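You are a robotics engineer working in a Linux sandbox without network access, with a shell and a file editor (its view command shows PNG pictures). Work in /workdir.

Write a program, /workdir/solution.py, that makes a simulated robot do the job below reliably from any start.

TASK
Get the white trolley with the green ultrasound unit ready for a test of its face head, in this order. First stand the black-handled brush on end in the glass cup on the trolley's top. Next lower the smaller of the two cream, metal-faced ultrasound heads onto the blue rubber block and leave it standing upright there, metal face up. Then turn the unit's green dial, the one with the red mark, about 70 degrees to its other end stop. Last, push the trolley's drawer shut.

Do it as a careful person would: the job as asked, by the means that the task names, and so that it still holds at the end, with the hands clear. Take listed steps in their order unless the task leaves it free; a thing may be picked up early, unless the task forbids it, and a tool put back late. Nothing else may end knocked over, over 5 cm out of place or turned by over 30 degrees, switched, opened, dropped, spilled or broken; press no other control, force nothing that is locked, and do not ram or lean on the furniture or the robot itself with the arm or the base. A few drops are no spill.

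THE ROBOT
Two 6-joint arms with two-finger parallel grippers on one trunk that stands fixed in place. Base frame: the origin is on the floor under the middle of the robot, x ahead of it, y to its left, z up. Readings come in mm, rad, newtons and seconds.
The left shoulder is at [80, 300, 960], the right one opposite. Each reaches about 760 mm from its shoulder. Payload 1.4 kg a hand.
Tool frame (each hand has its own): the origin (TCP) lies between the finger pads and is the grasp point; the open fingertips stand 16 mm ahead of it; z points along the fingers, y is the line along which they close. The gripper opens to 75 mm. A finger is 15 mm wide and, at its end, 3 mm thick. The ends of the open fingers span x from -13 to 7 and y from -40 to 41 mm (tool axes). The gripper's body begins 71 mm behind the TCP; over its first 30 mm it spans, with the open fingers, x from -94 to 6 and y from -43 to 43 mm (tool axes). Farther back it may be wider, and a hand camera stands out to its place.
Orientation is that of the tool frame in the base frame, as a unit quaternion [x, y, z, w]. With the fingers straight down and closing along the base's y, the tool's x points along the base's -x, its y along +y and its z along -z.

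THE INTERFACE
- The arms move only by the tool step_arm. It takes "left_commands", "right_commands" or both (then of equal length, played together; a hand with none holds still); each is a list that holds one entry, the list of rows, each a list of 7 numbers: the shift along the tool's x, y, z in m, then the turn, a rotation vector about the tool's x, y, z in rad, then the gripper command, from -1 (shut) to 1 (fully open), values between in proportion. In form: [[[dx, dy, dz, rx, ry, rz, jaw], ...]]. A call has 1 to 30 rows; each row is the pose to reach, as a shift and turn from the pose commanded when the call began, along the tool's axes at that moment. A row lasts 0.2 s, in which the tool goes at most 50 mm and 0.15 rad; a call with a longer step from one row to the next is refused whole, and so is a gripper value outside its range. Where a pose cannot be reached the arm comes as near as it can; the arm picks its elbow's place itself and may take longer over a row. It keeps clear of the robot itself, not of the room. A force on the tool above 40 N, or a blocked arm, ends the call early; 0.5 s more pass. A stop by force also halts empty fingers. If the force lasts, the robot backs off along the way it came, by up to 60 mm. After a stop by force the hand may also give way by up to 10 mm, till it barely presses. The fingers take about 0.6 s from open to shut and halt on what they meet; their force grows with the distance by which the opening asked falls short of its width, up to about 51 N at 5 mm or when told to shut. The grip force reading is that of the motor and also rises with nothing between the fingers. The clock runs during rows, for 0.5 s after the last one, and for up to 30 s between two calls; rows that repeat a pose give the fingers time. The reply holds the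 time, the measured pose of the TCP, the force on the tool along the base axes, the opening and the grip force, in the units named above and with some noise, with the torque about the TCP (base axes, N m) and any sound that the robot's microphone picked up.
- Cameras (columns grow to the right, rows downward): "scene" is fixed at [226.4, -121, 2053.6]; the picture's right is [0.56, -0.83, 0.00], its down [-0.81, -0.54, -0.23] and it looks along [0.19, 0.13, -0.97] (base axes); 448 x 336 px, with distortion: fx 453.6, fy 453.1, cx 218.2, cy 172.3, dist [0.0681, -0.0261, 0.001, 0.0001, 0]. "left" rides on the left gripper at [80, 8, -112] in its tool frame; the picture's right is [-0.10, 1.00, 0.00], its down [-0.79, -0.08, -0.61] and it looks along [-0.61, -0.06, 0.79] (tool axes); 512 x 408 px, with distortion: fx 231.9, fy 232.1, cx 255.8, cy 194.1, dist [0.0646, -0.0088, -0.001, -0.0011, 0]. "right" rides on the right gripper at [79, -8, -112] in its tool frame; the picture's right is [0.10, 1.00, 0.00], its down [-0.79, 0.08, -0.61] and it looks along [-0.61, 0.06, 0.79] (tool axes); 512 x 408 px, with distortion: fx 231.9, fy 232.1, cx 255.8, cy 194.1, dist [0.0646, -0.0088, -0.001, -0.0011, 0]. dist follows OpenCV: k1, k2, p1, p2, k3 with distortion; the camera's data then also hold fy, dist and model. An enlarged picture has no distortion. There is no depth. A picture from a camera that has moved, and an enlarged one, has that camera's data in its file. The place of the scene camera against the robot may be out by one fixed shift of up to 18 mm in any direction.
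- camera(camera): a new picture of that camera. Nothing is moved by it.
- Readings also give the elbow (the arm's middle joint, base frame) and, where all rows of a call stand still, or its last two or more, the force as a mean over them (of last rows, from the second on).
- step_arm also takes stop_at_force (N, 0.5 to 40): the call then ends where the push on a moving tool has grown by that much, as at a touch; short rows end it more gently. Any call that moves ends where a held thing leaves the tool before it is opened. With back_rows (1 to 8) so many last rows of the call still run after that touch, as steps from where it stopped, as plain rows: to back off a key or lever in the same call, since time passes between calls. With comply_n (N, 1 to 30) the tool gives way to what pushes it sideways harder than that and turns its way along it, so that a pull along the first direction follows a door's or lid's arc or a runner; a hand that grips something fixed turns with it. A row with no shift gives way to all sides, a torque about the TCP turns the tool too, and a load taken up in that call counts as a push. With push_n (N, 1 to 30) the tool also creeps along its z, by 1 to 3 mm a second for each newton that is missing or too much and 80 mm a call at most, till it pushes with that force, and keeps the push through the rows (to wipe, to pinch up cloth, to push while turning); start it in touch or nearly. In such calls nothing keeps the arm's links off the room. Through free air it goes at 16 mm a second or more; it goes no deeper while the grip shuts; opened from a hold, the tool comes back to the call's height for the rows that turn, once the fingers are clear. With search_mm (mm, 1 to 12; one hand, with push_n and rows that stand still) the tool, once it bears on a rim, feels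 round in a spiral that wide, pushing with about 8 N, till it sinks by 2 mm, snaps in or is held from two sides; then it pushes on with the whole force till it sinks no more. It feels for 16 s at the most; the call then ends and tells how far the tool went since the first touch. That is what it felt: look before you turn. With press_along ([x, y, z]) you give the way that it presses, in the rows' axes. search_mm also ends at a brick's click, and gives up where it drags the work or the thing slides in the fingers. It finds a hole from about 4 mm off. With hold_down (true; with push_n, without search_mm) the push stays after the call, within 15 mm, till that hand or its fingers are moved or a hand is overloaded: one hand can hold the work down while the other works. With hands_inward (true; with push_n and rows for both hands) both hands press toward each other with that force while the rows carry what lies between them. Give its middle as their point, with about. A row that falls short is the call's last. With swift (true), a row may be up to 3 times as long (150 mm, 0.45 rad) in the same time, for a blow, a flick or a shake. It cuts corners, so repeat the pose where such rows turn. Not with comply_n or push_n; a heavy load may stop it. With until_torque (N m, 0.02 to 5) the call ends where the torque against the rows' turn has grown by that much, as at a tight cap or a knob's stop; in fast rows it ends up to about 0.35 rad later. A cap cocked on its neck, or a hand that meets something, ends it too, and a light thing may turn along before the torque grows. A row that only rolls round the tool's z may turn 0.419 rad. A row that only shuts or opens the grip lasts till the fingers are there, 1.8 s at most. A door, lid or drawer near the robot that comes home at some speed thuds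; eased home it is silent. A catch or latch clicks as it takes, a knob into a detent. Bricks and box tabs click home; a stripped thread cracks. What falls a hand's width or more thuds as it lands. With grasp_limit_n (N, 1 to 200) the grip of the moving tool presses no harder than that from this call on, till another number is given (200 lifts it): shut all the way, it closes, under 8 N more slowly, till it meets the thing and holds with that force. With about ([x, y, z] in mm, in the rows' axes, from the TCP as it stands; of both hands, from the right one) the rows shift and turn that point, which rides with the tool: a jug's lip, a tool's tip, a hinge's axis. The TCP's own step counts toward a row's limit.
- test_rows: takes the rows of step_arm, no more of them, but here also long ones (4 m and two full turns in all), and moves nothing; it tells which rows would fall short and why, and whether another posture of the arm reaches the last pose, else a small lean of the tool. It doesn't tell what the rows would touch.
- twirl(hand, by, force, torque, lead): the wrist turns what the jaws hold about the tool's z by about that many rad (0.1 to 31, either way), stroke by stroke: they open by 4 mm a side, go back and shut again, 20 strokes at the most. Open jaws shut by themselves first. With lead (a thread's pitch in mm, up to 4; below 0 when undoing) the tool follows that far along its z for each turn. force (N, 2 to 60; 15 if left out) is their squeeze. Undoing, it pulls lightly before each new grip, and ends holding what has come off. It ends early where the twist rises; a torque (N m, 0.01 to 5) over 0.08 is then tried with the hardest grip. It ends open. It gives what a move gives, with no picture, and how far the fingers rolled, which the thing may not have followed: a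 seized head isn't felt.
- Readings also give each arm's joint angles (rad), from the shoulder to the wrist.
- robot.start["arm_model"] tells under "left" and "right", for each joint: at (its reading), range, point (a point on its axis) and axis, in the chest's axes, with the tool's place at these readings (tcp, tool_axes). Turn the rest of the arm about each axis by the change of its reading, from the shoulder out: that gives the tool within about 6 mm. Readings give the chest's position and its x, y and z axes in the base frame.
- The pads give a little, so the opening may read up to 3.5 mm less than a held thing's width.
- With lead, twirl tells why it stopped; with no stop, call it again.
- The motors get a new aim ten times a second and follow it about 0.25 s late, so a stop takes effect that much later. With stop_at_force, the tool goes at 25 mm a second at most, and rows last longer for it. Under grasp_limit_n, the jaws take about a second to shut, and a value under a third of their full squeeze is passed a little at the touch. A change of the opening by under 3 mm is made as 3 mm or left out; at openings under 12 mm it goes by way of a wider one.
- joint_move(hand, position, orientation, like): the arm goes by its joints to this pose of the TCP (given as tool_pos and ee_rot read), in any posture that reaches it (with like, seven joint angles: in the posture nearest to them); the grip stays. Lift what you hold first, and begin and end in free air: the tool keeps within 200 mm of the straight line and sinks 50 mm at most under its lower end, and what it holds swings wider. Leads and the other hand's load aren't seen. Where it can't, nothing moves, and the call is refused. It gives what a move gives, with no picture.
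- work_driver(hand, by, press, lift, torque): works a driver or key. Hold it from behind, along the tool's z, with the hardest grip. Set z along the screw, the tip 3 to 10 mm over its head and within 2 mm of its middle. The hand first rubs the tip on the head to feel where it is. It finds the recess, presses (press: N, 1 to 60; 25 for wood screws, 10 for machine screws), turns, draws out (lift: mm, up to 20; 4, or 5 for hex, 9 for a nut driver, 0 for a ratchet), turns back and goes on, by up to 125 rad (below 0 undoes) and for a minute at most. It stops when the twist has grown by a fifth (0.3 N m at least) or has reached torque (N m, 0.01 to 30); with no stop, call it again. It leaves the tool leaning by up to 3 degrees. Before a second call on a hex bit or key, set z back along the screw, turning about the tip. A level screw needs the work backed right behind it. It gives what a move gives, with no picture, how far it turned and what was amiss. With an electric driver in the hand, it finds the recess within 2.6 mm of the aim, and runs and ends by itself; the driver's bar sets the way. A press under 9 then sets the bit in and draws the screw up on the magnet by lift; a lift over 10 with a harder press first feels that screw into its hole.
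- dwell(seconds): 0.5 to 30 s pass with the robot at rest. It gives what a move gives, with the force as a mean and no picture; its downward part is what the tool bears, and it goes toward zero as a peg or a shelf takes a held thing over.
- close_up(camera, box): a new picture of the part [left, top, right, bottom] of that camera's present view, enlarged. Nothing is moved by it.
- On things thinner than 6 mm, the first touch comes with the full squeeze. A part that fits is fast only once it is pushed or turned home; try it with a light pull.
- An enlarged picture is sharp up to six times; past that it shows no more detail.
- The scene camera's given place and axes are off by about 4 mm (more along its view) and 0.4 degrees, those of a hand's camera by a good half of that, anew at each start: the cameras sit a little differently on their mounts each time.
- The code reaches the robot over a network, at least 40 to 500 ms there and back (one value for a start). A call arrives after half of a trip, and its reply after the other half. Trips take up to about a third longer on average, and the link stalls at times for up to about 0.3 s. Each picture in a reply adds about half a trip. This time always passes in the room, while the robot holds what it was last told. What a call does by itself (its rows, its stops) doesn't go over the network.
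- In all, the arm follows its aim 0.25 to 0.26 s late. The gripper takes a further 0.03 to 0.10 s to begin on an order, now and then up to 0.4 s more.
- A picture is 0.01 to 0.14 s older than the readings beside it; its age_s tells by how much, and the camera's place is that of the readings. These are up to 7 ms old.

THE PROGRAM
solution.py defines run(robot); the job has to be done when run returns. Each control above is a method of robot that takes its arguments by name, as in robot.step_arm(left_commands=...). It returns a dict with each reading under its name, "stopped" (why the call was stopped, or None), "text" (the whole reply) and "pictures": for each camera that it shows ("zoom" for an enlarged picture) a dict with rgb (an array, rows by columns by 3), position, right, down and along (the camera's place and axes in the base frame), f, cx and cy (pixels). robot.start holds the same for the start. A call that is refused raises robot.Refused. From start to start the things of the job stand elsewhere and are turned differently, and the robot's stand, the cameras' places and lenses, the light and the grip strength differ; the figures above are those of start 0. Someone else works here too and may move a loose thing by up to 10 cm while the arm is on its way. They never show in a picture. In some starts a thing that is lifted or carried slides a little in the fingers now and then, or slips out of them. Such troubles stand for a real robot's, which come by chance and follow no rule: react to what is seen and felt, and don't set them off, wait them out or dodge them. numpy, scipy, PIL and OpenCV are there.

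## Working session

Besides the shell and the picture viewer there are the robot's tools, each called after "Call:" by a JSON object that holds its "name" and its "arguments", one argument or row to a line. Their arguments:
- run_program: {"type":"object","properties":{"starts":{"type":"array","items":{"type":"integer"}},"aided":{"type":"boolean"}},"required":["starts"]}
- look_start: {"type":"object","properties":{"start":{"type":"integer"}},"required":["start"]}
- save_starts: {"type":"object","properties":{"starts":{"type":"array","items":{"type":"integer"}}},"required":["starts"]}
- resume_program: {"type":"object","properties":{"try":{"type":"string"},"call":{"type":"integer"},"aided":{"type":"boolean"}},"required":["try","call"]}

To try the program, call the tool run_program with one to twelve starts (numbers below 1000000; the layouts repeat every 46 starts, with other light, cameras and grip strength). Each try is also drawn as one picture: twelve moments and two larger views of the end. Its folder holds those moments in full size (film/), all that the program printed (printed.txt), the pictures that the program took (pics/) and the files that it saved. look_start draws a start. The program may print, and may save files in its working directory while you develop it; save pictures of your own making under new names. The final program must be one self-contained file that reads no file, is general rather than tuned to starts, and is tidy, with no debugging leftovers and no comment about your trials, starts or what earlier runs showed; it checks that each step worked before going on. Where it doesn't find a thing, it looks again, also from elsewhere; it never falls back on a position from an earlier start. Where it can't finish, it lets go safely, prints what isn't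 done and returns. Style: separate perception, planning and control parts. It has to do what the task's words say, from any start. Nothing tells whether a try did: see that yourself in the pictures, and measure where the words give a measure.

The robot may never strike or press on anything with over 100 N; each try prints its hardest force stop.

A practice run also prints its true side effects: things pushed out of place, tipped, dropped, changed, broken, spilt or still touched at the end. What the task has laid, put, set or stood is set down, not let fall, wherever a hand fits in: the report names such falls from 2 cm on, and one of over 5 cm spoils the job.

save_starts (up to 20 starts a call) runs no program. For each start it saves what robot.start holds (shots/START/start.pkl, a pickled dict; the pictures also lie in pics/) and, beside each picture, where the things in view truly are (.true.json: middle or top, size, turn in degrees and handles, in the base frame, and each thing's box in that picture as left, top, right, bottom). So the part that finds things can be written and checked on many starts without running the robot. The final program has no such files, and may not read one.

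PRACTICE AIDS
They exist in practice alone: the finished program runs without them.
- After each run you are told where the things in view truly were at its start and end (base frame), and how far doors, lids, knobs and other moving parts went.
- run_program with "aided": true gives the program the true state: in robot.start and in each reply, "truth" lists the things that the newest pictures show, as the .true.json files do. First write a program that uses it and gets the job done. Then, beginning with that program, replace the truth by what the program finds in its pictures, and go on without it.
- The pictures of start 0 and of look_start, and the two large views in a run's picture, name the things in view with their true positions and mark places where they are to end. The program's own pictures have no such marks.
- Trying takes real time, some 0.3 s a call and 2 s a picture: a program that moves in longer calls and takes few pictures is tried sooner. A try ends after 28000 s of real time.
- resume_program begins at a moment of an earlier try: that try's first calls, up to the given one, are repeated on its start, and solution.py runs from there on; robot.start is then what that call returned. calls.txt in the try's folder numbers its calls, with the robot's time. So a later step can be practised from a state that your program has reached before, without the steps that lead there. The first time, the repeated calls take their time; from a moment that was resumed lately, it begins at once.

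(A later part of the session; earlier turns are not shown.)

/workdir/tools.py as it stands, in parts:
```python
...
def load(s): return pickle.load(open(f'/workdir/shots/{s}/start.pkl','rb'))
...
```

```bash
cd /workdir && cat src/6_control.py
```

```text
# ======================================================================================================================
# Control
# ======================================================================================================================

class Trouble(Exception):
    """A step can't be finished."""


class Setback(Exception):
    """An attempt at a step went wrong; another may follow."""


Hold = namedtuple('Hold', 'name pose way_back opening')
WIDTHS = {'brush': (4, 14), 'head': (26, 54), 'dial': (16, 26)}
WEIGHTS = {'brush': 0.1, 'head': 1.9}


class Hand:
    """Moves one arm along true joint angles, allowing for what its readings miss and for its friction."""
    FRICTION = np.array([0.2, 0.5, 0.48, 0.34, 0.38, 0.3]) * DEG
    STIFFNESS = np.array([80., 80., 80., 10., 10., 10.]) * 1000
    ROW = np.array([0.14] * 3 + [46.] * 3)

    def __init__(self, robot, side, readings):
        self.robot, self.side, self.readings, self.arm = robot, side, readings, Arm(side)
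        self.calibration, self.hold, self.clicks = None, None, 0
        self.way, self.trim, self.opening, self.moves = np.zeros(6), np.zeros(6), OPEN, 0
        self.aim, self.aim_known = self.read(), False

    def read_tool(self):
        turn = Rotation.from_quat(self.readings[self.side + '_ee_rot']).as_matrix()
        return pose(turn, self.readings[self.side + '_tool_pos'])

    def read(self):
        return self.arm.solve(self.read_tool())[0]

    def width(self):
        return self.readings[self.side + '_grip_width']

    def force(self):
        return length(self.readings[self.side + '_wrist_force'])

    def has_hold(self):
        return bool(self.hold) and WIDTHS[self.hold.name][0] < self.width() < WIDTHS[self.hold.name][1]

    def joints(self):
        return self.read() + self.calibration.bias(self.side, self.read(), self.way)

    def trolley(self):
        return self.calibration.trolley(self.side)

    def tool(self):
        return inverse(self.trolley()) @ self.arm.tool(self.joints())

    def command(self, q, way, force=0 * UP):
        """The aim that brings the arm to rest at true angles q, arriving that way, with its load and a force."""
        read = q - self.calibration.bias(self.side, q - self.calibration.offsets(self.side), way)
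        strain = self.strain(q, force + (WEIGHTS[self.hold.name] if self.hold else 0) * UP)
        return np.clip(read + self.FRICTION * way + strain + self.trim, self.arm.low + 0.005, self.arm.high - 0.005)

    def strain(self, q, force):
        """How far the aim has to lie beyond angles q for the soft joints to exert a force (N) at the tool."""
        places = (inverse(self.trolley()) @ self.arm.tool(q[..., None, :] + 1e-4 * np.eye(7, 6, -1)))[..., :3, 3]
        return (places[..., 1:, :] - places[..., :1, :]) @ force / 1e-4 / self.STIFFNESS

    def play(self, aims, **options):
        """Sends aims as rows. A stop or a row that falls short is a setback."""
        for first in range(0, len(aims), 30):
            steps = inverse(self.arm.tool(self.aim)) @ self.arm.tool(np.array(aims[first:first + 30]))
            jaw = np.full(len(steps), 2 * self.opening / OPEN - 1)
            rows = np.c_[steps[:, :3, 3] / 1000, Rotation.from_matrix(steps[:, :3, :3]).as_rotvec(), jaw]
            try:
                reply = self.robot.step_arm(**{self.side + '_commands': [rows.tolist()]}, **options)
            except self.robot.Refused as refusal:
                self.lose_aim(refusal)
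            self.readings.update(reply)
            self.aim, self.moves = aims[first:first + 30][-1], self.moves + 1
            self.clicks += 'click' in str(reply.get('heard'))
            short = 'out of reach' in reply['text']
            if reply['stopped'] or short and np.abs(rows[:, :6]).max() > 1e-6:
                self.lose_aim(reply['stopped'] or 'a pose was out of its reach')
            self.aim_known &= not short

    def lose_aim(self, why):
        self.aim, self.aim_known, self.trim = self.read(), False, np.zeros(6)
        raise Setback(f'the {self.side} arm was stopped: {why}')

    def rows(self, aims, pace):
        """Rows along a fine line of aims, eased in and out; pace 1 is the fastest that a row allows."""
        tools = self.arm.tool(aims)
        steps = difference(tools[1:], tools[:-1]) / self.ROW
        effort = np.max([length(steps[:, :3]), length(steps[:, 3:]), np.abs(np.diff(aims, axis=0)).max(1) / 0.16], 0)
        done = np.r_[0, np.cumsum(effort + 1e-9)]
        count = int(done[-1] / pace) + 3
        speed = np.minimum(np.minimum(np.arange(count) + 1, count - np.arange(count)) / 2, 1)
        return list(np.stack([np.interp(np.cumsum(speed) / speed.sum() * done[-1], done, a) for a in aims.T], 1))

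    def follow(self, waypoints, pace, corners=False, force=0 * UP):
        """Moves through true joint waypoints, slowing down at each if they are corners."""
        rows, before, aim = [], self.joints(), self.aim
        for leg in np.reshape(waypoints, (-1, 1, 6)) if corners else [waypoints]:
            points = np.r_[[before], leg]
            fine = np.concatenate([np.linspace(a, b, int(np.abs(b - a).max() / 0.01) + 3)[1:]
                                   for a, b in zip(points, points[1:])])
            ways = []
            for q in fine:
                self.way, before = np.clip(self.way + (q - before) / (0.1 * DEG), -1, 1), q
                ways.append(self.way)
            aims = self.command(fine, np.array(ways), force)
            rows += self.rows(np.concatenate([np.linspace(aim, aims[0], 5), aims]), pace)
            aim = aims[-1]
        self.play(rows + [aim])

    def travel(self, route, pace):
        """Moves along a route through free air."""
        self.trim = np.zeros(6)
        self.follow(route[1:], pace, corners=True)
        if length(difference(self.arm.tool(self.joints()), self.arm.tool(route[-1]))[3:]) > 30:
            self.lose_aim('it did not arrive')

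    def settle(self, q, tolerance):
        """Corrects the aim until the tool is at true angles q or bears on something."""
        for _ in range(3):
            miss = difference(self.arm.tool(q), self.arm.tool(self.joints()))
            if length(miss[3:]) < tolerance and length(miss[:3]) < tolerance * 0.6 * DEG or self.force() > 18:
                break
            error = q - self.joints()
            way = np.where(np.abs(error) > 0.06 * DEG, np.sign(error), self.way)
            self.trim = np.clip(self.trim + np.where(way == self.way, 0.9, 0.3) * error, -3 * DEG, 3 * DEG)
            self.way = way
            self.play(self.rows(np.linspace(self.aim, self.command(q, way), 5), 0.5))

    def line(self, goal, pace, tolerance=None, force=0 * UP):
        """Moves the tool straight to a pose in the trolley's frame, or through several, pressing with a force."""
        stops = np.concatenate([[self.tool()], np.reshape(goal, (-1, 4, 4))])
        tools = np.concatenate([slide(a, b, 8)[1:] for a, b in zip(stops, stops[1:])])
        q, bend = self.arm.solve(self.trolley() @ tools)
        if bend.min() < -0.02 or np.abs(np.diff(np.r_[[self.joints()], q], axis=0)).max() > 0.5:
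            raise Setback(f'the {self.side} arm cannot go straight there')
        self.follow(q, pace, force=force)
        if tolerance:
            self.settle(q[-1], tolerance)

    def retreat(self, distance):
        """Draws the fingers straight back, by that much or as far as the arm allows."""
        tools = self.tool() @ shift(z=-np.linspace(0, distance, 9))
        q, bend = self.arm.solve(self.trolley() @ tools)
        able = np.cumprod((bend[1:] > 0) & (np.abs(np.diff(q, axis=0)).max(1) < 0.4), dtype=bool)
        if able.any():
            self.follow(q[1:][able], 0.3)

    def grip(self, opening, force=None):
        self.opening = opening
        self.play([self.aim] * 3, **({'grasp_limit_n': force} if force else {}))
        return self.width()

    def rise(self):
        """From the start: up and back, away from whatever is under the fingers."""
        tool = self.read_tool()
        self.play(self.rows(self.arm.solve(slide(tool, shift(x=-80, z=130) @ tool, 20))[0], 0.6))

    def swing_out(self):
        """From there: aside, out of the scene camera's view of the work."""
        self.play(self.rows(np.linspace(self.aim, self.arm.rest, 40), 0.6))

    def restate_aim(self):
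        """Gives the arm its present aim as an absolute pose, since rows count from the aim."""
        if not self.aim_known:
            tool = self.arm.tool(self.aim)
            try:
                self.readings.update(self.robot.joint_move(
                    hand=self.side, position=tool[:3, 3].tolist(),
                    orientation=Rotation.from_matrix(tool[:3, :3]).as_quat().tolist(),
                    like=list(self.readings[self.side + '_joint angles'])))
            except self.robot.Refused:
                return
            self.aim_known, self.moves = True, self.moves + 1

    def body(self, forearm_only):
        """The balls that make up the arm, in the trolley's frame."""
        parts = LINK_BALLS + ([] if forearm_only else [np.r_[PALM_BALLS, finger_balls(self.width())]])
        return self.arm.balls(self.joints(), parts, inverse(self.trolley()))


class Eyes:
    """Takes pictures, keeps the calibration up with them and turns them into views."""

    def __init__(self, robot, hands, screens, rng):
        self.robot, self.hands, self.screens, self.rng = robot, hands, screens, rng
        self.lenses = robot.start['pictures']
        self.mounts = {side: inverse(hand.read_tool()) @ given_pose(self.lenses[side]) for side, hand in hands.items()}
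        self.mounts['scene'] = given_pose(self.lenses['scene'])
        self.calibration, self.placed, self.white, self.aligned = None, {}, {}, dict.fromkeys(self.mounts, 0)

    def state(self, name):
        return (None, None) if name == 'scene' else (self.hands[name].read(), self.hands[name].way)

    def window(self, name, camera, point, span):
        """The box of the camera's picture that holds all within span of a point; None if the point is outside."""
        lens, local = self.lenses[name], carry(inverse(camera), [point])[0]
        size, slope = np.array(lens['rgb'].shape[1::-1]), local[:2] / max(local[Z], 1)
        bent = 1 + np.polyval(np.r_[lens.get('dist', [0, 0])[1::-1], 0], min(slope @ slope, 3))
        middle = slope * bent * lens['f'] + (lens['cx'], lens['cy'])
        if local[Z] < 40 or (np.abs(middle - size / 2) > size * 0.62).any():
            return None
        half = size * np.clip(span * lens['f'] / local[Z] / size[1] * np.hypot(1, length(slope)), 1 / 12, 0.5)
        middle = np.clip(middle, half, size - half)
        return np.r_[middle - half, middle + half].round().astype(int).tolist()

    def shoot(self, name, box=None):
        box = box or [0, 0, *self.lenses[name]['rgb'].shape[1::-1]]
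        return Picture(self.robot.close_up(camera=name, box=box)['pictures']['zoom'])

    def mask(self, name, picture, camera):
        """Marks what the robot itself hides."""
        picture.conceal(camera, np.concatenate([hand.body(side == name) for side, hand in self.hands.items()]))
        if name != 'scene':
            finger = np.array(FINGER_HULL) + (0, self.hands[name].width() / 2, 0)
            picture.conceal(self.calibration.mount(name), NO_BALLS, [PALM_HULL, finger, finger * (1, -1, 1)])

    def use(self, trolley):
        self.calibration = Calibration(trolley, {side: hand.arm for side, hand in self.hands.items()}, self.mounts)
        for hand in self.hands.values():
            hand.calibration = self.calibration

    def fit(self, name, picture):
        """Aligns a picture with the trolley; a good fit adds to the calibration."""
        guess, doubt = self.calibration.predict(name, *self.state(name))
        self.mask(name, picture, guess)
        picture.screens = self.screens() + (-6, 6, -6, 6, 0, 3)
        best = Alignment(guess, None, 0, 0)
        for slack, least in ((0, 0.42), (60, 0.5)):
            found = align(picture, guess, doubt + slack * Calibration.NOISE, self.rng)
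            if found.count > max(25, 1.2 * best.count) and found.share > least:
                best = found
            if best.share > 0.75:
                break
        if best.count:
            self.calibration.add(name, *self.state(name), best.camera, best.information)
            self.aligned[name] += 1
        return best.camera, best.count

    def find_trolley(self):
        wide, found = self.shoot('scene'), []
        for trolley in guess_trolley(wide):
            self.use(trolley)
            wide.cover[:] = 1e4
            camera, count = self.fit('scene', wide)
            found.append((count, self.calibration.trolley()))
        count, trolley = max(found, key=lambda entry: entry[0], default=(0, None))
        if count:
            self.use(trolley)
            camera = self.calibration.predict('scene')[0]
            picture = self.shoot('scene', self.window('scene', camera, (0, 130, 900), 360))
            camera, _ = self.fit('scene', picture)
            self.placed['scene'], self.white['scene'] = (0, camera), View(picture, camera).white
        return count > 0

    def view(self, name, point, span):
        """A fresh view of the surroundings of a point, or None if this camera isn't turned there."""
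        moves = 0 if name == 'scene' else self.hands[name].moves
        box = self.window(name, self.calibration.predict(name, *self.state(name))[0], point, span)
        if box is None:
            return None
        if self.placed.get(name, [None])[0] != moves:
            picture = self.shoot(name)
            camera, count = self.fit(name, picture)
            if not self.aligned[name]:
                return None
            view = View(picture, camera, self.white.get(name))
            self.placed[name], self.white[name] = (moves, camera), view.white
            if box[2] - box[0] > 0.6 * picture.size[0]:
                return view
        picture, camera = self.shoot(name, box), self.placed[name][1]
        self.mask(name, picture, camera)
        return View(picture, camera, self.white[name])

    def views(self, point, span, names=('left', 'right', 'scene')):
        return [view for view in (self.view(name, point, span) for name in names) if view]
```

```bash
cd /workdir && sed -n 1,215p src/5_planning.py; sed -n 68,80p runs/027_start203/calls.txt | cut -c1-260
```

```text
# ======================================================================================================================
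# Planning
# ======================================================================================================================

Plan = namedtuple('Plan', 'cost index tools joints clearance')
Move = namedtuple('Move', 'cost side pick place')


def cheapest(options):
    return min(filter(None, options), key=lambda option: option.cost, default=None)


def post(x, y, low, high, radius, half=0.):
    """An obstacle: a box with its upright sides pushed out by a radius."""
    return [x - half, x + half, y - half, y + half, low, high, radius]


def obstacles(things, drawer):
    """What the arms keep clear of, by name, from the known poses of things and how far the drawer is out."""
    room = {
        'board': [[-280, 280, -14, 380, 0, TOP, 0]],
        'unit': [[-148, 238, 73, 309, TOP, 1033, 12], PANEL + [0]] + [post(b[X], 63, 846, 868, 0, 8) for b in BUTTONS],
        'dial': [[159, 181, 40, 59, 842, 864, 0]],
        'frame': [[-301, -280, -21, 385, 0, 825, 0], [280, 301, -21, 385, 0, 825, 0],
                  [-155, 235, 205, 290, 1033, 1195, 0], [-280, -160, 255, 380, TOP, 835, 0]],
        'drawer': [[*wall, 0] for wall in drawer_walls(drawer)],
        'tray': [[-276, 276, DRAWER_FRONT[2] - drawer, -14, 637, TRAY + 13, 0]],
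        'knob': [[-15, 15, KNOB[Y] - drawer, -14, 693, 723, 0]],
        'surroundings': [[-3000, 3000, 430, 3000, 0, 3000, 0], [380, 3000, -3000, 3000, 0, 3000, 0],
                         [-3000, 3000, -3000, 3000, 0, 590, 0]]}
    for name, frame in things.items():
        x, y, z = frame[:3, 3]
        if name == 'cup':
            room[name] = [post(x, y, z, z + CUP_HEIGHT, 32)]
        elif name == 'block':
            room[name] = [post(x, y, z, z + BLOCK_HEIGHT, 20, 28)]
        else:
            balls = carry_balls(frame, BALLS[name])
            room[name] = [post(x, y, z - r * .7, z + r * .7, r) for x, y, z, r in balls]
            if name == 'head' and not lies(frame):
                room['head margin'] = [post(x, y, z, z + HEAD_HEIGHT + 3, 30)]
    return room


class Planner:
    """Reach, clearance and routes of one arm, in true joint angles and the trolley's frame."""

    def __init__(self, arm, calibration, room, other, opening, load=NO_BALLS):
        self.arm, self.calibration, self.trolley = arm, calibration, calibration.trolley(arm.side)
        self.room, self.other, self.opening, self.loaded = room, other, opening, len(load) > 0
        offsets = calibration.offsets(arm.side)
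        self.low, self.high = arm.low + np.maximum(offsets, 0) + 0.04, arm.high + np.minimum(offsets, 0) - 0.04
        self.least_bend = 0.18 + max(offsets[2], 0)
        self.names = np.array([name for name, solids in room.items() for _ in solids])
        self.solids = np.array([solid for solids in room.values() for solid in solids], np.float32)
        x, y, z = calibration.mounts['scene'][:3, 3]
        self.trunk = np.array(TRUNK + [post(x, y, z - 100, z + 500, 90)], np.float32)
        fingers = finger_balls(opening)
        self.balls = LINK_BALLS + [np.concatenate([PALM_BALLS, fingers, load])]
        self.contact = np.r_[np.zeros(sum(map(len, LINK_BALLS)) + len(PALM_BALLS), bool),
                             (fingers[:, Z] > -35) & (not self.loaded), np.ones(len(load), bool)]

    def without(self, name, load=NO_BALLS):
        room = {key: solids for key, solids in self.room.items() if name not in key}
        return Planner(self.arm, self.calibration, room, self.other, self.opening, load)

    def holding(self, name, held):
        """The planner for when this thing is in the hand, at that pose in the tool's frame."""
        return self.without(name, carry_balls(held, BALLS[name]))

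    def tools(self, q):
        return inverse(self.trolley) @ self.arm.tool(q)

    def joints(self, tools):
        """Joint angles for tool poses, and how much (rad) is left to the nearest limit."""
        q, bend = self.arm.solve(self.trolley @ tools)
        return q, np.minimum(np.minimum(q - self.low, self.high - q).min(-1), (bend - self.least_bend) / 2)

    def clearance(self, q, touching=()):
        """The least gap to anything; the load, or else the fingertips, may meet what is named as touching."""
        balls = self.arm.balls(q, self.balls, inverse(self.trolley))
        gaps = solid_gaps(balls[..., :3], self.solids) - balls[..., 3:]
        gaps[..., np.outer(self.contact, np.isin(self.names, touching))] = 1e3
        return np.minimum(gaps.min((-1, -2)), np.minimum(self.own_clearance(q, 0), self.own_clearance(q, 1)))

    def own_clearance(self, q, as_read):
        """The least gap to the robot itself, either truly or as the robot reckons it from its readings."""
        balls, others = (arm.balls(angles - self.calibration.offsets(arm.side), ROUGH_BALLS) if as_read
                         else arm.balls(angles, ROUGH_BALLS, self.calibration.base(arm.side))
                         for arm, angles in ((self.arm, q), self.other))
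        upper, fore, hand = len(ROUGH_BALLS[0]), len(ROUGH_BALLS[1]), len(ROUGH_BALLS[-1])
        trunk = solid_gaps(balls[..., upper:, :3], self.trunk) - balls[..., upper:, 3:]
        return np.min([trunk.min((-1, -2)), ball_gaps(balls[..., upper:, :], others) - 10,
                       ball_gaps(balls[..., -hand:, :], balls[..., :upper + fore, :]) + 25], 0)

    def best(self, paths, costs, least, ample, touching=()):
        """The cheapest of many tool paths that can be reached and stay clear; tight ones cost more."""
        q, spare = self.joints(paths)
        spare = np.where((np.abs(np.diff(q, axis=1)) < 0.7).all((1, 2)), spare.min(1), -1)
        costs = costs + 12 * np.maximum(0.15 - spare, 0)
        order, plan = np.argsort(np.where(spare > 0, costs, np.inf))[:min((spare > 0).sum(), 2400)], None
        for first in range(0, len(order), 60):
            batch = order[first:first + 60]
            if plan and costs[batch[0]] >= plan.cost:
                break
            clear = self.clearance(q[batch], touching).min(1)
            total = np.where(clear > least, costs[batch] + 3 * ramp(clear, ample, least) ** 2, np.inf)
            k = total.argmin()
            if total[k] < (plan.cost if plan else np.inf):
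                plan = Plan(total[k], batch[k], paths[batch[k]], q[batch[k]], clear[k])
        return plan

    def route(self, start, goal, margin, rng):
        """Joint waypoints from start to goal that keep the margin, except close to tight ends; None if none."""
        ends, way = np.array([start, goal]), None
        room = np.minimum(self.clearance(ends), margin) - 4

        def free(q):
            return self.clearance(q) > np.minimum((room + 40 * length(q[:, None] - ends)).min(1), margin)

        def passable(a, b):
            q = np.linspace(a, b, int(np.abs(b - a).sum() / 0.04) + 2)
            return free(q[::6]).all() and free(q).all()

        def usable(nodes, count):
            nodes = np.clip(nodes, self.low + 0.02, self.high - 0.02)
            reached, spare = self.joints(self.tools(nodes))
            nodes = nodes[(spare > 0) & (np.abs(reached - nodes).max(1) < 1e-3)]
            return nodes[free(nodes)][:count]

        if passable(start, goal):
            return ends
        rounds = 3
        for spread in (.1, .2, .08, .5, .35, .15):
            guide = ends if way is None else way
            away = self.tools(ends)[np.arange(80) % 2] @ shift(z=-rng.uniform(0, 280, 80))
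            away = usable(self.joints(shift(*rng.normal((0, 0, 30), 150 * spread, (80, 3)).T) @ away)[0], 30)
            pool = np.r_[guide, away] if way is None else guide
            first = rng.integers(len(pool) - 1, size=200)
            between = pool[first] + rng.uniform(size=(200, 1)) * (pool[first + 1] - pool[first])
            nodes = np.r_[ends, guide[1:-1], away, usable(between + rng.normal(0, spread, between.shape), 35)]
            a, b = np.triu_indices(len(nodes), 1)
            middles, costs = (nodes[a] + nodes[b]) / 2, np.zeros((len(nodes),) * 2)
            costs[a, b] = np.where(free(middles), self.effort(nodes[b] - nodes[a], middles), 0)
            found = shortest_way(nodes, costs + costs.T, passable)
            way, rounds = (way, rounds) if found is None else (found, rounds - 1)
            if not rounds:
                break
        return way

    def effort(self, changes, middles):
        """The cost of legs of a route. A load is best kept low and over the trolley."""
        x, y, z = self.tools(middles)[:, :3, 3].T
        exposed = (np.maximum(z - 950, 0) + np.maximum(-y - 90, 0) + np.maximum(np.abs(x) - 270, 0)) / 100
        return length(changes * [1.5, 1.5, 1.2, .8, .8, .5]) * (1 + exposed * (1 if self.loaded else 0.1)) + 0.3


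def shortest_way(nodes, costs, passable):
    """The cheapest way from the first node to the second; a cost of 0 means no leg. Legs are checked as needed."""
    checked = set()
    for _ in range(400):
        before, way = dijkstra(costs, indices=1, return_predecessors=True)[1], [0]
        if before[0] < 0:
            break
        while way[-1] != 1:
            way.append(before[way[-1]])
        for a, b in zip(way, way[1:]):
            if (a, b) not in checked and not passable(nodes[a], nodes[b]):
                costs[a, b] = costs[b, a] = 0
                break
            checked.add((a, b))
        else:
            return nodes[way]
    return None


def ball_gaps(balls, others):
    """The least gap between two sets of balls."""
    apart = length(balls[..., :, None, :3] - others[..., None, :, :3])
    return (apart - balls[..., :, None, 3] - others[..., None, :, 3]).min((-1, -2))


def solid_gaps(points, solids):
    """Signed distance of points from each obstacle."""
    out = [np.maximum(solids[:, 2 * k] - points[..., k, None], points[..., k, None] - solids[:, 2 * k + 1])
           for k in (X, Y, Z)]
    flat = np.hypot(np.maximum(out[X], 0), np.maximum(out[Y], 0)) + np.minimum(np.maximum(out[X], out[Y]), 0)
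    flat -= solids[:, 6]
    return np.hypot(np.maximum(flat, 0), np.maximum(out[Z], 0)) + np.minimum(np.maximum(flat, out[Z]), 0)


def in_sight(eyes, targets, boxes):
    """For each eye and target: whether no box is between them."""
    return np.array([ray_entry(eye, targets - eye, boxes).min(-1) > 0.97 for eye in eyes])


def plan_view(planner, now, targets, boxes, margin, avoid, rng, distance=(200, 420), along=None):
    """A pose from which the hand's camera sees the targets past its own fingers, unlike the poses to avoid.

    It looks along the given line, either way, as far as it can."""
    count, middle = 5000, targets.mean(0)
    azimuth, rise = rng.uniform(0, 2 * np.pi, count), rng.uniform(15 * DEG, 75 * DEG, count)
    back = vectors(np.cos(azimuth) * np.cos(rise), np.sin(azimuth) * np.cos(rise), np.sin(rise))
    cameras = facing(middle + back * rng.uniform(*distance, (count, 1)), -back, rng.normal(size=(count, 3)))
    cameras = cameras @ spin(X, -rng.uniform(18, 28, count) * DEG)
    tools = cameras @ inverse(planner.calibration.mount(planner.arm.side))
    q, spare = planner.joints(tools)
    if not (spare > 0.05).any():
        return None
    cameras, tools, q = cameras[spare > 0.05], tools[spare > 0.05], q[spare > 0.05]

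    def seen(points):
        local = carry(inverse(cameras), points)
        across, down = np.moveaxis(local[..., :2] / np.maximum(local[..., 2:], 1), -1, 0)
        framed = (np.abs(across) < 0.95) & (np.abs(down) < 0.75) & ((down < -0.17) | (np.abs(across) > 0.75))
68 168.7 s step_arm
69 170.9 s step_arm
70 171.2 s close_up
71 171.6 s close_up
72 175.1 s step_arm
73 177.6 s step_arm
74 177.9 s close_up
75 178.5 s close_up
76 179.1 s close_up
77 186.3 s step_arm
78 190.9 s step_arm
79 191.2 s close_up
80 191.8 s close_up
```

```bash
cd /workdir && sed -n 215,420p src/5_planning.py
```

```text
        framed = (np.abs(across) < 0.95) & (np.abs(down) < 0.75) & ((down < -0.17) | (np.abs(across) > 0.75))
        return (framed & in_sight(cameras[:, :3, 3], points, boxes)).mean(1)

    marks = np.r_[grid(PANEL[:2], [55], PANEL[4:]), grid(UNIT[:2], [55], (790, 1030)), [[45, 50, 857]]]
    head_on = ramp(unit(marks[-1] - cameras[:, :3, 3])[:, Y], 0, 0.45)
    costs = 12 * (1 - seen(targets)) + 4 * (1 - seen(marks) * (1 + head_on) / 2) + 0.4 * length(q - now)
    costs += length(cameras[:, :3, 3] - middle) / 300 + 0.5 * length(q - planner.arm.rest)
    if along is not None:
        costs += 8 * (1 - np.abs(unit(cameras[:, :3, 3] - middle) @ along))
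    for earlier in avoid:
        costs += 3 * np.exp(-length(q - earlier) ** 2 / 0.7)
    return planner.best(tools[:, None], costs, margin, margin + 15)


BRUSH_OPENING, HEAD_OPENING, NECK_OPENING, DIAL_OPENING, RUB_OPENING = 28., 70., 52., 44., 36.
HOVER, WIDE_OPEN = 27., 205.


def plan_brush_pick(planner, brush, along, tilt, flip):
    """Down onto a lying brush, that far from the handle's end and with the fingers tilted toward that end."""
    lean = np.arange(-45, 46, 5) * DEG
    axis = facing(carry(brush, [(0, 0, along)])[0], brush[:3, Z], -UP) @ spin(Z, lean)
    hand = spin(Y, np.pi / 2 + tilt) @ spin(Z, flip) @ shift(x=1, z=-FINGERTIP)
    lowest = carry(axis @ hand, grid((-8, 6), (-8, 8), [FINGERTIP]))[..., Z].min(1)
    grasps = axis @ shift(x=(lowest - axis[:, Z, 3] + 5) / np.cos(lean)) @ hand
    above = pose(place=150 * UP if in_drawer(brush) else 70 * unit(UP - grasps[:, :3, Z])) @ grasps
    costs = (lean / (14 * DEG)) ** 2 + (tilt / (35 * DEG)) ** 2
    touching = ('tray',) if in_drawer(brush) else ('board', 'drawer')
    return planner.without('brush').best(slide(above, grasps, 6 if in_drawer(brush) else 3), costs, 4, 20, touching)


def overhang(name, frame):
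    """How far a lying thing has to go toward the front to be out from under the unit or the trolley's top."""
    x, y, _, radius = carry_balls(frame, BALLS[name]).T
    edge = BOARD[2] if in_drawer(frame) else np.where(x > UNIT[0] - radius, PANEL[2], np.inf)
    return max((y + radius + 4 - edge).max(), 0)


def plan_brush_drag(planner, brush):
    """Shut fingertips onto a brush that lies hard by the unit or under its edge, toward the front with it, and up."""
    planner, body = planner.without('brush'), carry(brush, BALLS['brush'][:, :3])
    around = planner.without('board').without('unit').without('drawer').solids
    drags = vectors((0, 35, -35, 70, -70), min(14 - body[:, Y].mean(), -20), 0)
    swept = body[:, None, None] + drags * np.linspace(.2, 1, 5)[:, None, None]
    drag = drags[np.minimum(solid_gaps(swept, around).min((0, 1, 3)), 14).argmax()]
    along, lean, swing, flip = grid(np.arange(10, 161, 10), np.arange(30, 71, 10) * DEG, np.arange(-45, 46, 15) * DEG,
                                    (0, np.pi)).T
    spots = carry(brush, vectors(0, 0, along))
    behind = np.minimum(UNIT[2] - 12 + 16 * lean - spots[:, Y], 6)
    on = pose(place=spots + vectors(0, behind, 7)) @ spin(Z, swing) @ spin(X, np.pi + lean) @ spin(Z, flip)
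    on = on @ shift(x=1, z=-FINGERTIP)
    off = pose(place=drag) @ on
    paths = np.stack([shift(y=-55, z=45) @ on, shift(y=-8, z=9) @ on, on, off, shift(y=-5, z=45) @ off], 1)
    costs = ((along - 90) / 60) ** 2 + (swing / (30 * DEG)) ** 2 + ((lean - 50 * DEG) / (25 * DEG)) ** 2
    costs += ((6 - behind) / 3) ** 2 + 1e3 * (behind < -3) + ramp(off[:, Y, 3], -15, -35) * 5
    plan = planner.best(paths, costs, 3, 15, ('board', 'unit', 'drawer'))
    return plan if plan and plan.cost < 1e3 else None


def plan_brush_place(planner, cup, held, bristles_down, now=None):
    """Down into the cup, to where the brush leans away from the block, then the hand back."""
    planner, held = planner.holding('brush', held), held @ brush_end(bristles_down)
    azimuth, lean, roll = grid(np.arange(0, 181, 30), (6, 13, 20), np.arange(0, 360, 15)).T * DEG
    turn = spin(Z, azimuth) @ spin(Y, lean) @ spin(Z, roll)
    foot = cup @ spin(Z, azimuth) @ shift(x=-45 * np.tan(lean), z=CUP_FLOOR + 3)
    above = cup @ shift(z=CUP_HEIGHT + 30) @ turn @ inverse(held)
    inside = pose(place=foot[:, :3, 3]) @ turn @ inverse(held)
    paths = np.concatenate([slide(above, inside, 3), (inside @ shift(z=-60))[:, None]], 1)
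    costs = ((azimuth - np.pi / 2) / (80 * DEG)) ** 2 + ((lean - 12 * DEG) / (10 * DEG)) ** 2
    if now is not None:
        costs += length(planner.joints(above)[0] - now)
    return planner.best(paths, costs, 4, 20, ('cup', 'board', 'block'))


def plan_brush(planners, brush, cup, bristles_down):
    """The arm and its way to pick up the brush, such that it can then be put into the cup."""
    options = []
    for planner in planners:
        for along, tilt, flip in grid((108, 124) + (140, 152) * bristles_down, np.arange(0, 51, 10) * DEG, (0, np.pi)):
            grip = (BRUSH_LENGTH - along, -tilt, flip) if bristles_down else (along, tilt, flip)
            pick = plan_brush_pick(planner, brush, *grip)
            place = pick and plan_brush_place(planner, cup, inverse(pick.tools[-1]) @ brush, bristles_down)
            awkward = 6 * bristles_down + max(along - 124, 0) / 20
            options.append(place and Move(pick.cost + place.cost + awkward, planner.arm.side, pick, place))
    return cheapest(options)


def plan_brush_shift(planners, brush, cup):
    """A move of the brush to another spot on the ledge; its cost includes the way on from there into the cup."""
    room, options = planners[0].without('brush').without('board').without('drawer'), []
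    spots = [lying_brush(x, 8, yaw) for x, yaw in grid(np.arange(-20, 141, 40), (0, np.pi))]
    spots = [spot for spot in spots if solid_gaps(carry(spot, BALLS['brush'][:, :3]), room.solids).min() > 25]
    onward = [(plan_brush(planners, spot, cup, False), spot) for spot in spots]
    for planner in planners:
        for grip in grid((55, 85, 115), np.arange(-30, 31, 15) * DEG, (0, np.pi)):
            pick = plan_brush_pick(planner, brush, *grip)
            for then, spot in onward:
                place = pick and then and plan_brush_pick(planner, spot, *grip)
                if place:
                    cost = 1 + pick.cost + length(place.joints[0] - pick.joints[0]) + place.cost / 3 + then.cost
                    options.append(Move(cost, planner.arm.side, pick, place))
    return cheapest(options)


def plan_head_carry(planner, head, block, held):
    """The upright head up, round the unit's corner, over the block and down on it, then the hand back."""
    turn = np.arange(-90, 91, 15) * DEG
    start, goal = carry(head, [100 * UP])[0] - 100 * UP, block[:3, 3] + BLOCK_HEIGHT * UP
    if start[X] > UNIT[0] - 25:
        start[Y] = min(start[Y], PANEL[2] - 38)
    corner = np.array([min(start[X], UNIT[0] - 45), start[Y]])
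    high = max(start[Z], goal[Z] + HOVER)
    stops = [(start, 0), ((*start[:2], high), 0), ((*corner, high), .5), ((*goal[:2], high), 1), (goal, 1)]
    yaw = np.arctan2(head[Y, X], head[X, X])
    paths = np.stack([shift(*place) @ spin(Z, yaw + turn * part) @ inverse(held) for place, part in stops], 1)
    paths = np.concatenate([paths, paths[:, -1:] @ shift(z=-75)], 1)
    return planner.holding('head', held).best(paths, (turn / (70 * DEG)) ** 2, 3, 20, ('board', 'block'))


def plan_head_place(planner, block, held, now=None):
    """The same for a head that comes by some other way to over the block, turned as suits best."""
    starts = block @ shift(z=BLOCK_HEIGHT + HOVER) @ spin(Z, np.arange(0, 360, 15) * DEG)
    plans = filter(None, (plan_head_carry(planner, start, block, held) for start in starts))
    return min(plans, key=lambda plan: plan.cost + (0 if now is None else length(plan.joints[0] - now)), default=None)


def head_grips(fallen):
    """Tool poses in the head's frame, and their costs. It stands best held by the collar, with the camera under the
    hand, where it sees the whole head. Lying, it is taken by the neck."""
    azimuth, pitch, flip = grid(np.arange(0, 360, 10 if fallen else 15), np.arange(5 if fallen else 35, 76, 10),
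                                (0, 180)).T * DEG
    grips = shift(z=68 if fallen else 122) @ spin(Z, azimuth) @ spin(Y, np.pi / 2 + pitch) @ spin(Z, flip)
    if fallen:
        return grips @ shift(x=3, z=-6), ((pitch - 25 * DEG) / (25 * DEG)) ** 2
    return grips @ shift(x=8, z=4), ((pitch - 55 * DEG) / (25 * DEG)) ** 2 + 4 * (grips[:, Z, X] > 0)


def plan_head(planners, head, block):
    """The arm and its way to take the head such that it can then be set on the block; if fallen, it is stood up."""
    grips, costs = head_grips(lies(head))
    grasps, touching, options = head @ grips, ('head',), []
    paths = slide(grasps @ shift(z=-85), grasps, 3)
    if lies(head):
        above = (TOP + 85 - head[Z, 3]) * UP - 25 * grasps[:, :3, Z]
        paths, costs = slide(pose(place=above) @ grasps, grasps, 6), costs + (grasps[:, Z, Y] / 0.3) ** 2
        touching += ('tray' if in_drawer(head) else 'board',)
    for planner in planners:
        untried = costs.copy()
        for _ in range(30 if lies(head) else 8):
            pick = planner.without('margin').best(paths, untried, 4, 20, touching)
            if not pick or pick.cost > 1e3:
                break
            untried[pick.index], held = 1e3, inverse(grips[pick.index])
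            place = plan_head_place(planner, block, held) if lies(head) else plan_head_carry(planner, head, block, held)
            options.append(place and Move(pick.cost + place.cost, planner.arm.side, pick, place))
    return cheapest(options)


def plan_dial(planner, wanted):
    """In to pinch the dial, a stroke about its axis (clockwise above 0), as long as wanted if it can be, and out."""
    roll, tilt, stroke, bite = grid(np.arange(0, 360, 10) * DEG, np.arange(-60, 61, 10) * DEG,
                                    wanted * np.array([1, .7, .5, .35, .25]), (12, 8)).T
    reach = 7 * np.abs(np.sin(tilt)) * np.cos(tilt)
    hand = spin(X, np.pi) @ shift(z=bite - reach) @ spin(Y, tilt) @ shift(x=1, z=-FINGERTIP)
    turning = np.stack([on_front(DIAL, roll + stroke * part) @ hand for part in np.linspace(0, 1, 7)], 1)
    paths = np.concatenate([turning[:, :1] @ shift(z=-60), turning, turning[:, -1:] @ shift(z=-45)], 1)
    costs = (tilt / (25 * DEG)) ** 2 + 8 * (1 - stroke / wanted) + (12 - bite) / 4
    return planner.best(paths, costs, 2, 8, ('dial',))


def plan_dial_rub(planner, way):
    """For a dial too far off to pinch: a finger down onto its top, across it (clockwise for 1), up and away."""
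    pitch, slant, roll, near, stroke = grid(*[np.arange(*span) * DEG for span in ((2, 21, 2), (8, 25), (0, 21, 10))],
                                            (1, -2), (14, 11, 8, 6)).T
    hand = spin(Z, slant) @ spin(Y, np.pi / 2 + pitch) @ spin(Z, roll) @ shift(-6, -RUB_OPENING / 2 - 1.5, -FINGERTIP)
    first, last = (near, near + stroke)[::int(way)]
    stops = [(-45, -20, 35), (first, 0, 14), (first, 0, 0), (last, 0, 0), (last - 3, 0, 16), (-45, -20, 35)]
    paths = np.stack([shift(*(DIAL + (0, 6, DIAL_RADIUS))) @ shift(*stop) @ hand for stop in stops], 1)
    return planner.best(paths, (14 - stroke) / 2 + (1 - near) / 2, 2, 10, ('dial',))


def plan_drawer_pull(planner, out, more):
    """Shut fingertips down behind the drawer's front, out with it, and up again."""
    x, swing, tilt, roll = grid(np.arange(-200, 201, 40), np.arange(-45, 46, 15) * DEG, np.arange(-30, 31, 15) * DEG,
                                np.arange(0, 360, 30) * DEG).T
    hook = shift(x, DRAWER_FRONT[3] - out + 24, 715) @ spin(Y, swing) @ spin(X, np.pi + tilt) @ spin(Z, roll)
    hook = hook @ shift(z=-FINGERTIP)
    paths = np.stack([shift(y=y, z=z) @ hook for y, z in ((0, 75), (0, 35), (0, 0), (-more - 18, 0), (5 - more, 0),
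                                                         (5 - more, 75))], 1)
    costs = (swing / (30 * DEG)) ** 2 + ((tilt + 8 * DEG) / (12 * DEG)) ** 2 + (x / 150) ** 2 + hook[:, Y, X] + 1
    return planner.best(paths, costs, 6, 20, ('drawer',))


def plan_drawer(planner, out):
    """Shut fingertips against the drawer's front, along with it and a little beyond its shut place."""
    x, swing, pitch, roll = grid([-220, -150, -90, -45, 45, 90], np.arange(-60, 61, 15) * DEG,
                                 np.arange(0, 61, 15) * DEG, np.arange(0, 360, 45) * DEG).T
    shut = shift(x, DRAWER_FRONT[2], 705) @ spin(Z, swing) @ spin(X, -np.pi / 2 - pitch) @ spin(Z, roll)
    shut = shut @ shift(z=-FINGERTIP)
    slant = np.arccos(shut[:, Y, Z])
    costs = (slant / (35 * DEG)) ** 2 + (x / 150) ** 2
    costs += np.where(planner.joints(shift(y=50) @ shut)[1] > 0, 0, 5)
    costs += np.where(planner.joints(shift(y=-out - 40) @ shut)[1] > 0, 0, 1e3)
    return planner.best(slide(shift(y=-out - 40) @ shut, shut, 4), costs, 8, 25, ('drawer', 'tray', 'board'))
```

```bash
cd /workdir && cat harness.py | head -120; ls runs/027_start203 runs/027_start203/film
```

```text
# ---------------- development harness (not part of the final program)
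import pickle, sys, time, traceback
np.set_printoptions(precision=1, suppress=True, linewidth=200)
_LOG = open('log.txt', 'w'); _REC = []; _S = dict(n=0, truth={}, job=None, pics=0)
_NAMES = {'mask brush': 'brush', 'stick cup': 'cup', 'face ultrasound head': 'head', 'test block': 'block'}
def _log(*a):
    print('[%d]' % _S['n'], *a, file=_LOG, flush=True)
def _short(v):
    if isinstance(v, Plan): return 'Plan(c%.1f clr%.0f p%s z%s)' % (v.cost, v.clearance, v.tools[-1][:3, 3], v.tools[-1][:3, 2] * 100)
    if isinstance(v, Move): return 'Move(c%.1f %s %s %s)' % (v.cost, v.side, _short(v.pick), _short(v.place))
    if isinstance(v, Match): return 'Match(v%s z%.0f s%s f%s e%.0f)' % (np.round(v.values, 2).tolist(), v.pose[2, 3], (v.shown * 100).astype(int), (v.fit * 100).astype(int), v.score)
    if isinstance(v, tuple): return '(' + ', '.join(_short(x) for x in v) + ')'
    if isinstance(v, np.ndarray) and v.shape == (4, 4): return 'T%s' % v[:3, 3]
    if isinstance(v, np.ndarray) and v.size > 8: return 'array%s' % (v.shape,)
    if isinstance(v, float): return '%.2f' % v
    return str(v)[:150]
def _truth(reply):
    for t in reply.get('truth') or []:
        if t['name'] == 'white trolley drawer' and 'F' not in _S:
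            v = -unit(t['axis']); _S['F'] = pose(np.stack([[v[1], -v[0], 0], v, UP], 1), np.r_[np.array(t['centre'][:2]) + v[:2] * (t['now'] - 100), 0])
    for t in reply.get('truth') or []:
        if 'F' not in _S: break
        if t['name'] in _NAMES:
            val = (tuple(carry(inverse(_S['F']), [t['centre']])[0].round().astype(int).tolist()), round(t.get('yaw', 0) - np.arctan2(_S['F'][1, 0], _S['F'][0, 0]) / DEG), t.get('tilt'))
        elif 'now' in t: val = t['now']
        else: continue
        if _S['truth'].get(t['name']) != val: _log('      TRUE', t['name'], val)
        _S['truth'][t['name']] = val
class _Proxy:
    def __init__(self, robot):
        self._r = robot; self.start = robot.start; self.Refused = robot.Refused; _REC.append(('start', {}, robot.start)); _truth(robot.start)
    def __getattr__(self, name):
        def call(**kw):
            try: r = getattr(self._r, name)(**kw)
            except self.Refused as e:
                _log('REFUSED', name, e); raise
            _S['n'] += 1
            if name == 'close_up':
                _S['pics'] += 1; _log('   pic', _S['pics'], kw['camera'], kw['box'])
            elif r.get('stopped') or r.get('heard') or 'out of reach' in r.get('text', ''): _log('   REPLY', r.get('stopped'), r.get('heard'), [l for l in r['text'].splitlines() if 'out of reach' in l])
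            _REC.append((name, kw, {k: v for k, v in r.items()})); _truth(r)
            return r
        return call
def _trace(owner, name, after=None):
    f = owner[name] if isinstance(owner, dict) else getattr(owner, name)
    def g(*a, **k):
        t0 = time.time(); r = f(*a, **k)
        _log(name, after(r, *a, **k) if after else _short(r), '%.1fs' % (time.time() - t0) if time.time() - t0 > 2 else '')
        return r
    if isinstance(owner, dict): owner[name] = g
    else: setattr(owner, name, g)
    return g
def _at(h, goal=None):
    T = h.tool(); e = '' if goal is None else 'miss %s %s' % (difference(T, goal)[3:], difference(T, goal)[:3] / DEG)
    return '%s at %s %s w%.1f F%s' % (h.side, T[:3, 3], e, h.width(), np.array(h.readings[h.side + '_wrist_force']))
for _n in [n for n in list(globals()) if n.startswith('find_') or n in ('plan_brush_shift', 'plan_head', 'plan_dial', 'plan_drawer', 'plan_view', 'plan_drawer_pull', 'plan_brush_drag', 'plan_dial_rub')]:
    _g = _trace(globals(), _n)
    for _k, _v in list(globals().get('LOOKS', {}).items()):
        _v.finders[:] = [_g if _f.__name__ == _n else _f for _f in _v.finders]
_trace(Hand, 'line', lambda r, h, goal, *a, **k: _at(h, np.reshape(goal, (-1, 4, 4))[-1]))
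_trace(Hand, 'settle', lambda r, h, q, *a: _at(h, inverse(h.trolley()) @ h.arm.tool(q)) + ' trim %s' % (h.trim / DEG))
_trace(Hand, 'grip', lambda r, h, *a, **k: '%s ' % (a,) + _at(h))
_trace(Job, 'travel', lambda r, j, h, q, *a, **k: _at(h, inverse(h.trolley()) @ h.arm.tool(q)) + ' dq %s' % ((h.joints() - q) / DEG * h.way))
_trace(Job, 'review_head', lambda r, j, h: 'off %.1f lean %.1f' % (r[0], r[1] / DEG))
_trace(Job, 'pinch_brush', lambda r, j, h, p: 'bd%d %s' % (j.bristles_down, _short(p)))
_align = align
def align(picture, guess, doubt, rng):
    r = _align(picture, guess, doubt, rng); e = difference(r[0], guess); _log('   align n%d f%.2f' % r[2:], e[:3] / DEG, e[3:]); return r
_run = run
def run(robot):
    import builtins
    _print = builtins.print
    def both(*a, **k):
        if 'file' not in k: _log('PRINT', *a)
        _print(*a, **k)
    globals()['print'] = both
    t0 = time.time()
    try: _run(_Proxy(robot))
    except Exception: both(traceback.format_exc()[-900:])
    both('calls', _S['n'], 'pics', _S['pics'], '%.0fs' % (time.time() - t0))
    pickle.dump(_REC, open('rec.pkl', 'wb'))
runs/027_start203:
calls.txt
film
film.png
log.txt
pics
printed.txt
rec.pkl
solution.py

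runs/027_start203/film:
00_0s.png
01_48s.png
02_84s.png
03_138s.png
04_178s.png
05_263s.png
06_331s.png
07_483s.png
08_621s.png
09_877s.png
10_1035s.png
11_1154s.png
```

```bash
cd /workdir && python - <<'E'
import pickle, numpy as np
R=pickle.load(open('runs/027_start203/rec.pkl','rb'))
for k in (72,73):
    n,kw,r=R[k]
    print(n, np.round(kw.get('left_commands',[[]])[0],3) if k==73 else '')
    print(r['text'][:1100])
E
```

```text
step_arm 
time: 175.1
left_tool_pos: [420.7, 359.3, 902.9]
left_ee_rot: [-0.426, 0.791, 0.238, 0.369]
left_wrist_force: [-2.6, 0.9, 0.5]
left_mean force: [-2.56, 1.82, 0.48]
left_torque: [-0.01, 0.03, -0.06]
left_grip_width: 69.7
left_finger_force: 0.0
left_joint angles: [0.106, 0.143, 0.0, 2.143, 0.391, 2.386, 0.892]
left_elbow: [117.0, 294.2, 1221.2]
right_tool_pos: [459.1, 180.2, 1018.2]
right_ee_rot: [0.86, -0.12, -0.086, -0.489]
right_wrist_force: [-4.3, -3.6, -1.1]
right_mean force: [-4.47, -3.74, -0.84]
right_torque: [-0.08, 0.06, -0.08]
right_grip_width: 75.0
right_finger_force: 0.0
right_joint angles: [0.757, 0.703, 0.0, 1.1, 0.497, 0.869, -1.782]
right_elbow: [199.1, -168.9, 1161.1]
left joints allow a turn about the tool's z of: [0.524, -1.047]
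chest position: [-0.1, -0.1, 960.1]
chest axes: [[1.0, 0.0, 0.0], [0.0, 1.0, 0.0], [0.0, 0.0, 1.0]]
step_arm [[-0.004 -0.    -0.004 -0.    -0.012 -0.008  0.867]
 [-0.006 -0.    -0.012  0.001 -0.016 -0.012  0.867]
 [-0.005  0.    -0.02   0.    -0.016 -0.012  0.867]
 [-0.005  0.    -0.027 -0.    -0.016 -0.012  0.867]
 [-0.004  0.001 -0.035 -0.001 -0.016 -0.012  0.867]
 [-0.004  0.001 -0.042 -0.002 -0.016 -0.011  0.867]
 [-0.004  0.001 -0.049 -0.003 -0.016 -0.011  0.867]
 [-0.003  0.002 -0.056 -0.004 -0.016 -0.011  0.867]
 [-0.003  0.002 -0.063 -0.005 -0.016 -0.011  0.867]
 [-0.003  0.002 -0.069 -0.006 -0.017 -0.011  0.867]
 [-0.003  0.003 -0.076 -0.007 -0.017 -0.01   0.867]
 [-0.003  0.003 -0.079 -0.007 -0.017 -0.01   0.867]
 [-0.003  0.003 -0.079 -0.007 -0.017 -0.01   0.867]]
time: 177.6
left_tool_pos: [401.4, 330.0, 928.4]
left_ee_rot: [-0.427, 0.79, 0.24, 0.368]
left_wrist_force: [-2.0, 2.0, -3.3]
left_torque: [-0.13, -0.03, 0.0]
left_grip_width: 69.7
left_finger_force: 0.0
left_joint angles: [0.213, 0.075, 0.0, 2.096, 0.621, 2.429, 1.04]
left_elbow: [98.9, 291.9, 1223.1]
left hand out of reach, approached as far as the arm can: row 8 (row 8: the arm would meet the other arm; short by 9.0 mm and 0.0 rad)
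right_tool_pos: [459.1, 180.2, 1018.2]
right_ee_rot: [0.86, -0.12, -0.086, -0.489]
right_wrist_force: [-4.6, -3.8, -1.2]
right_torque: [-0.07, 0.05, -0.05]
right_grip_width: 75.0
right_finger_force: 0.0
right_joint angles: [0.757, 0.703, 0.0, 1.1, 0.497, 0.869, -1.782]
right_elbow: [199.1, -168.9, 1161.1]
left joints allow a turn about the tool's z of: [0.0, -0.873]
chest position: [-0.1, -0.1, 960.1]
chest axes: [[1.0, 0.0, 0.0], [0.0, 1.0, 0.0], [0.0, 0.0, 1.0]]
```

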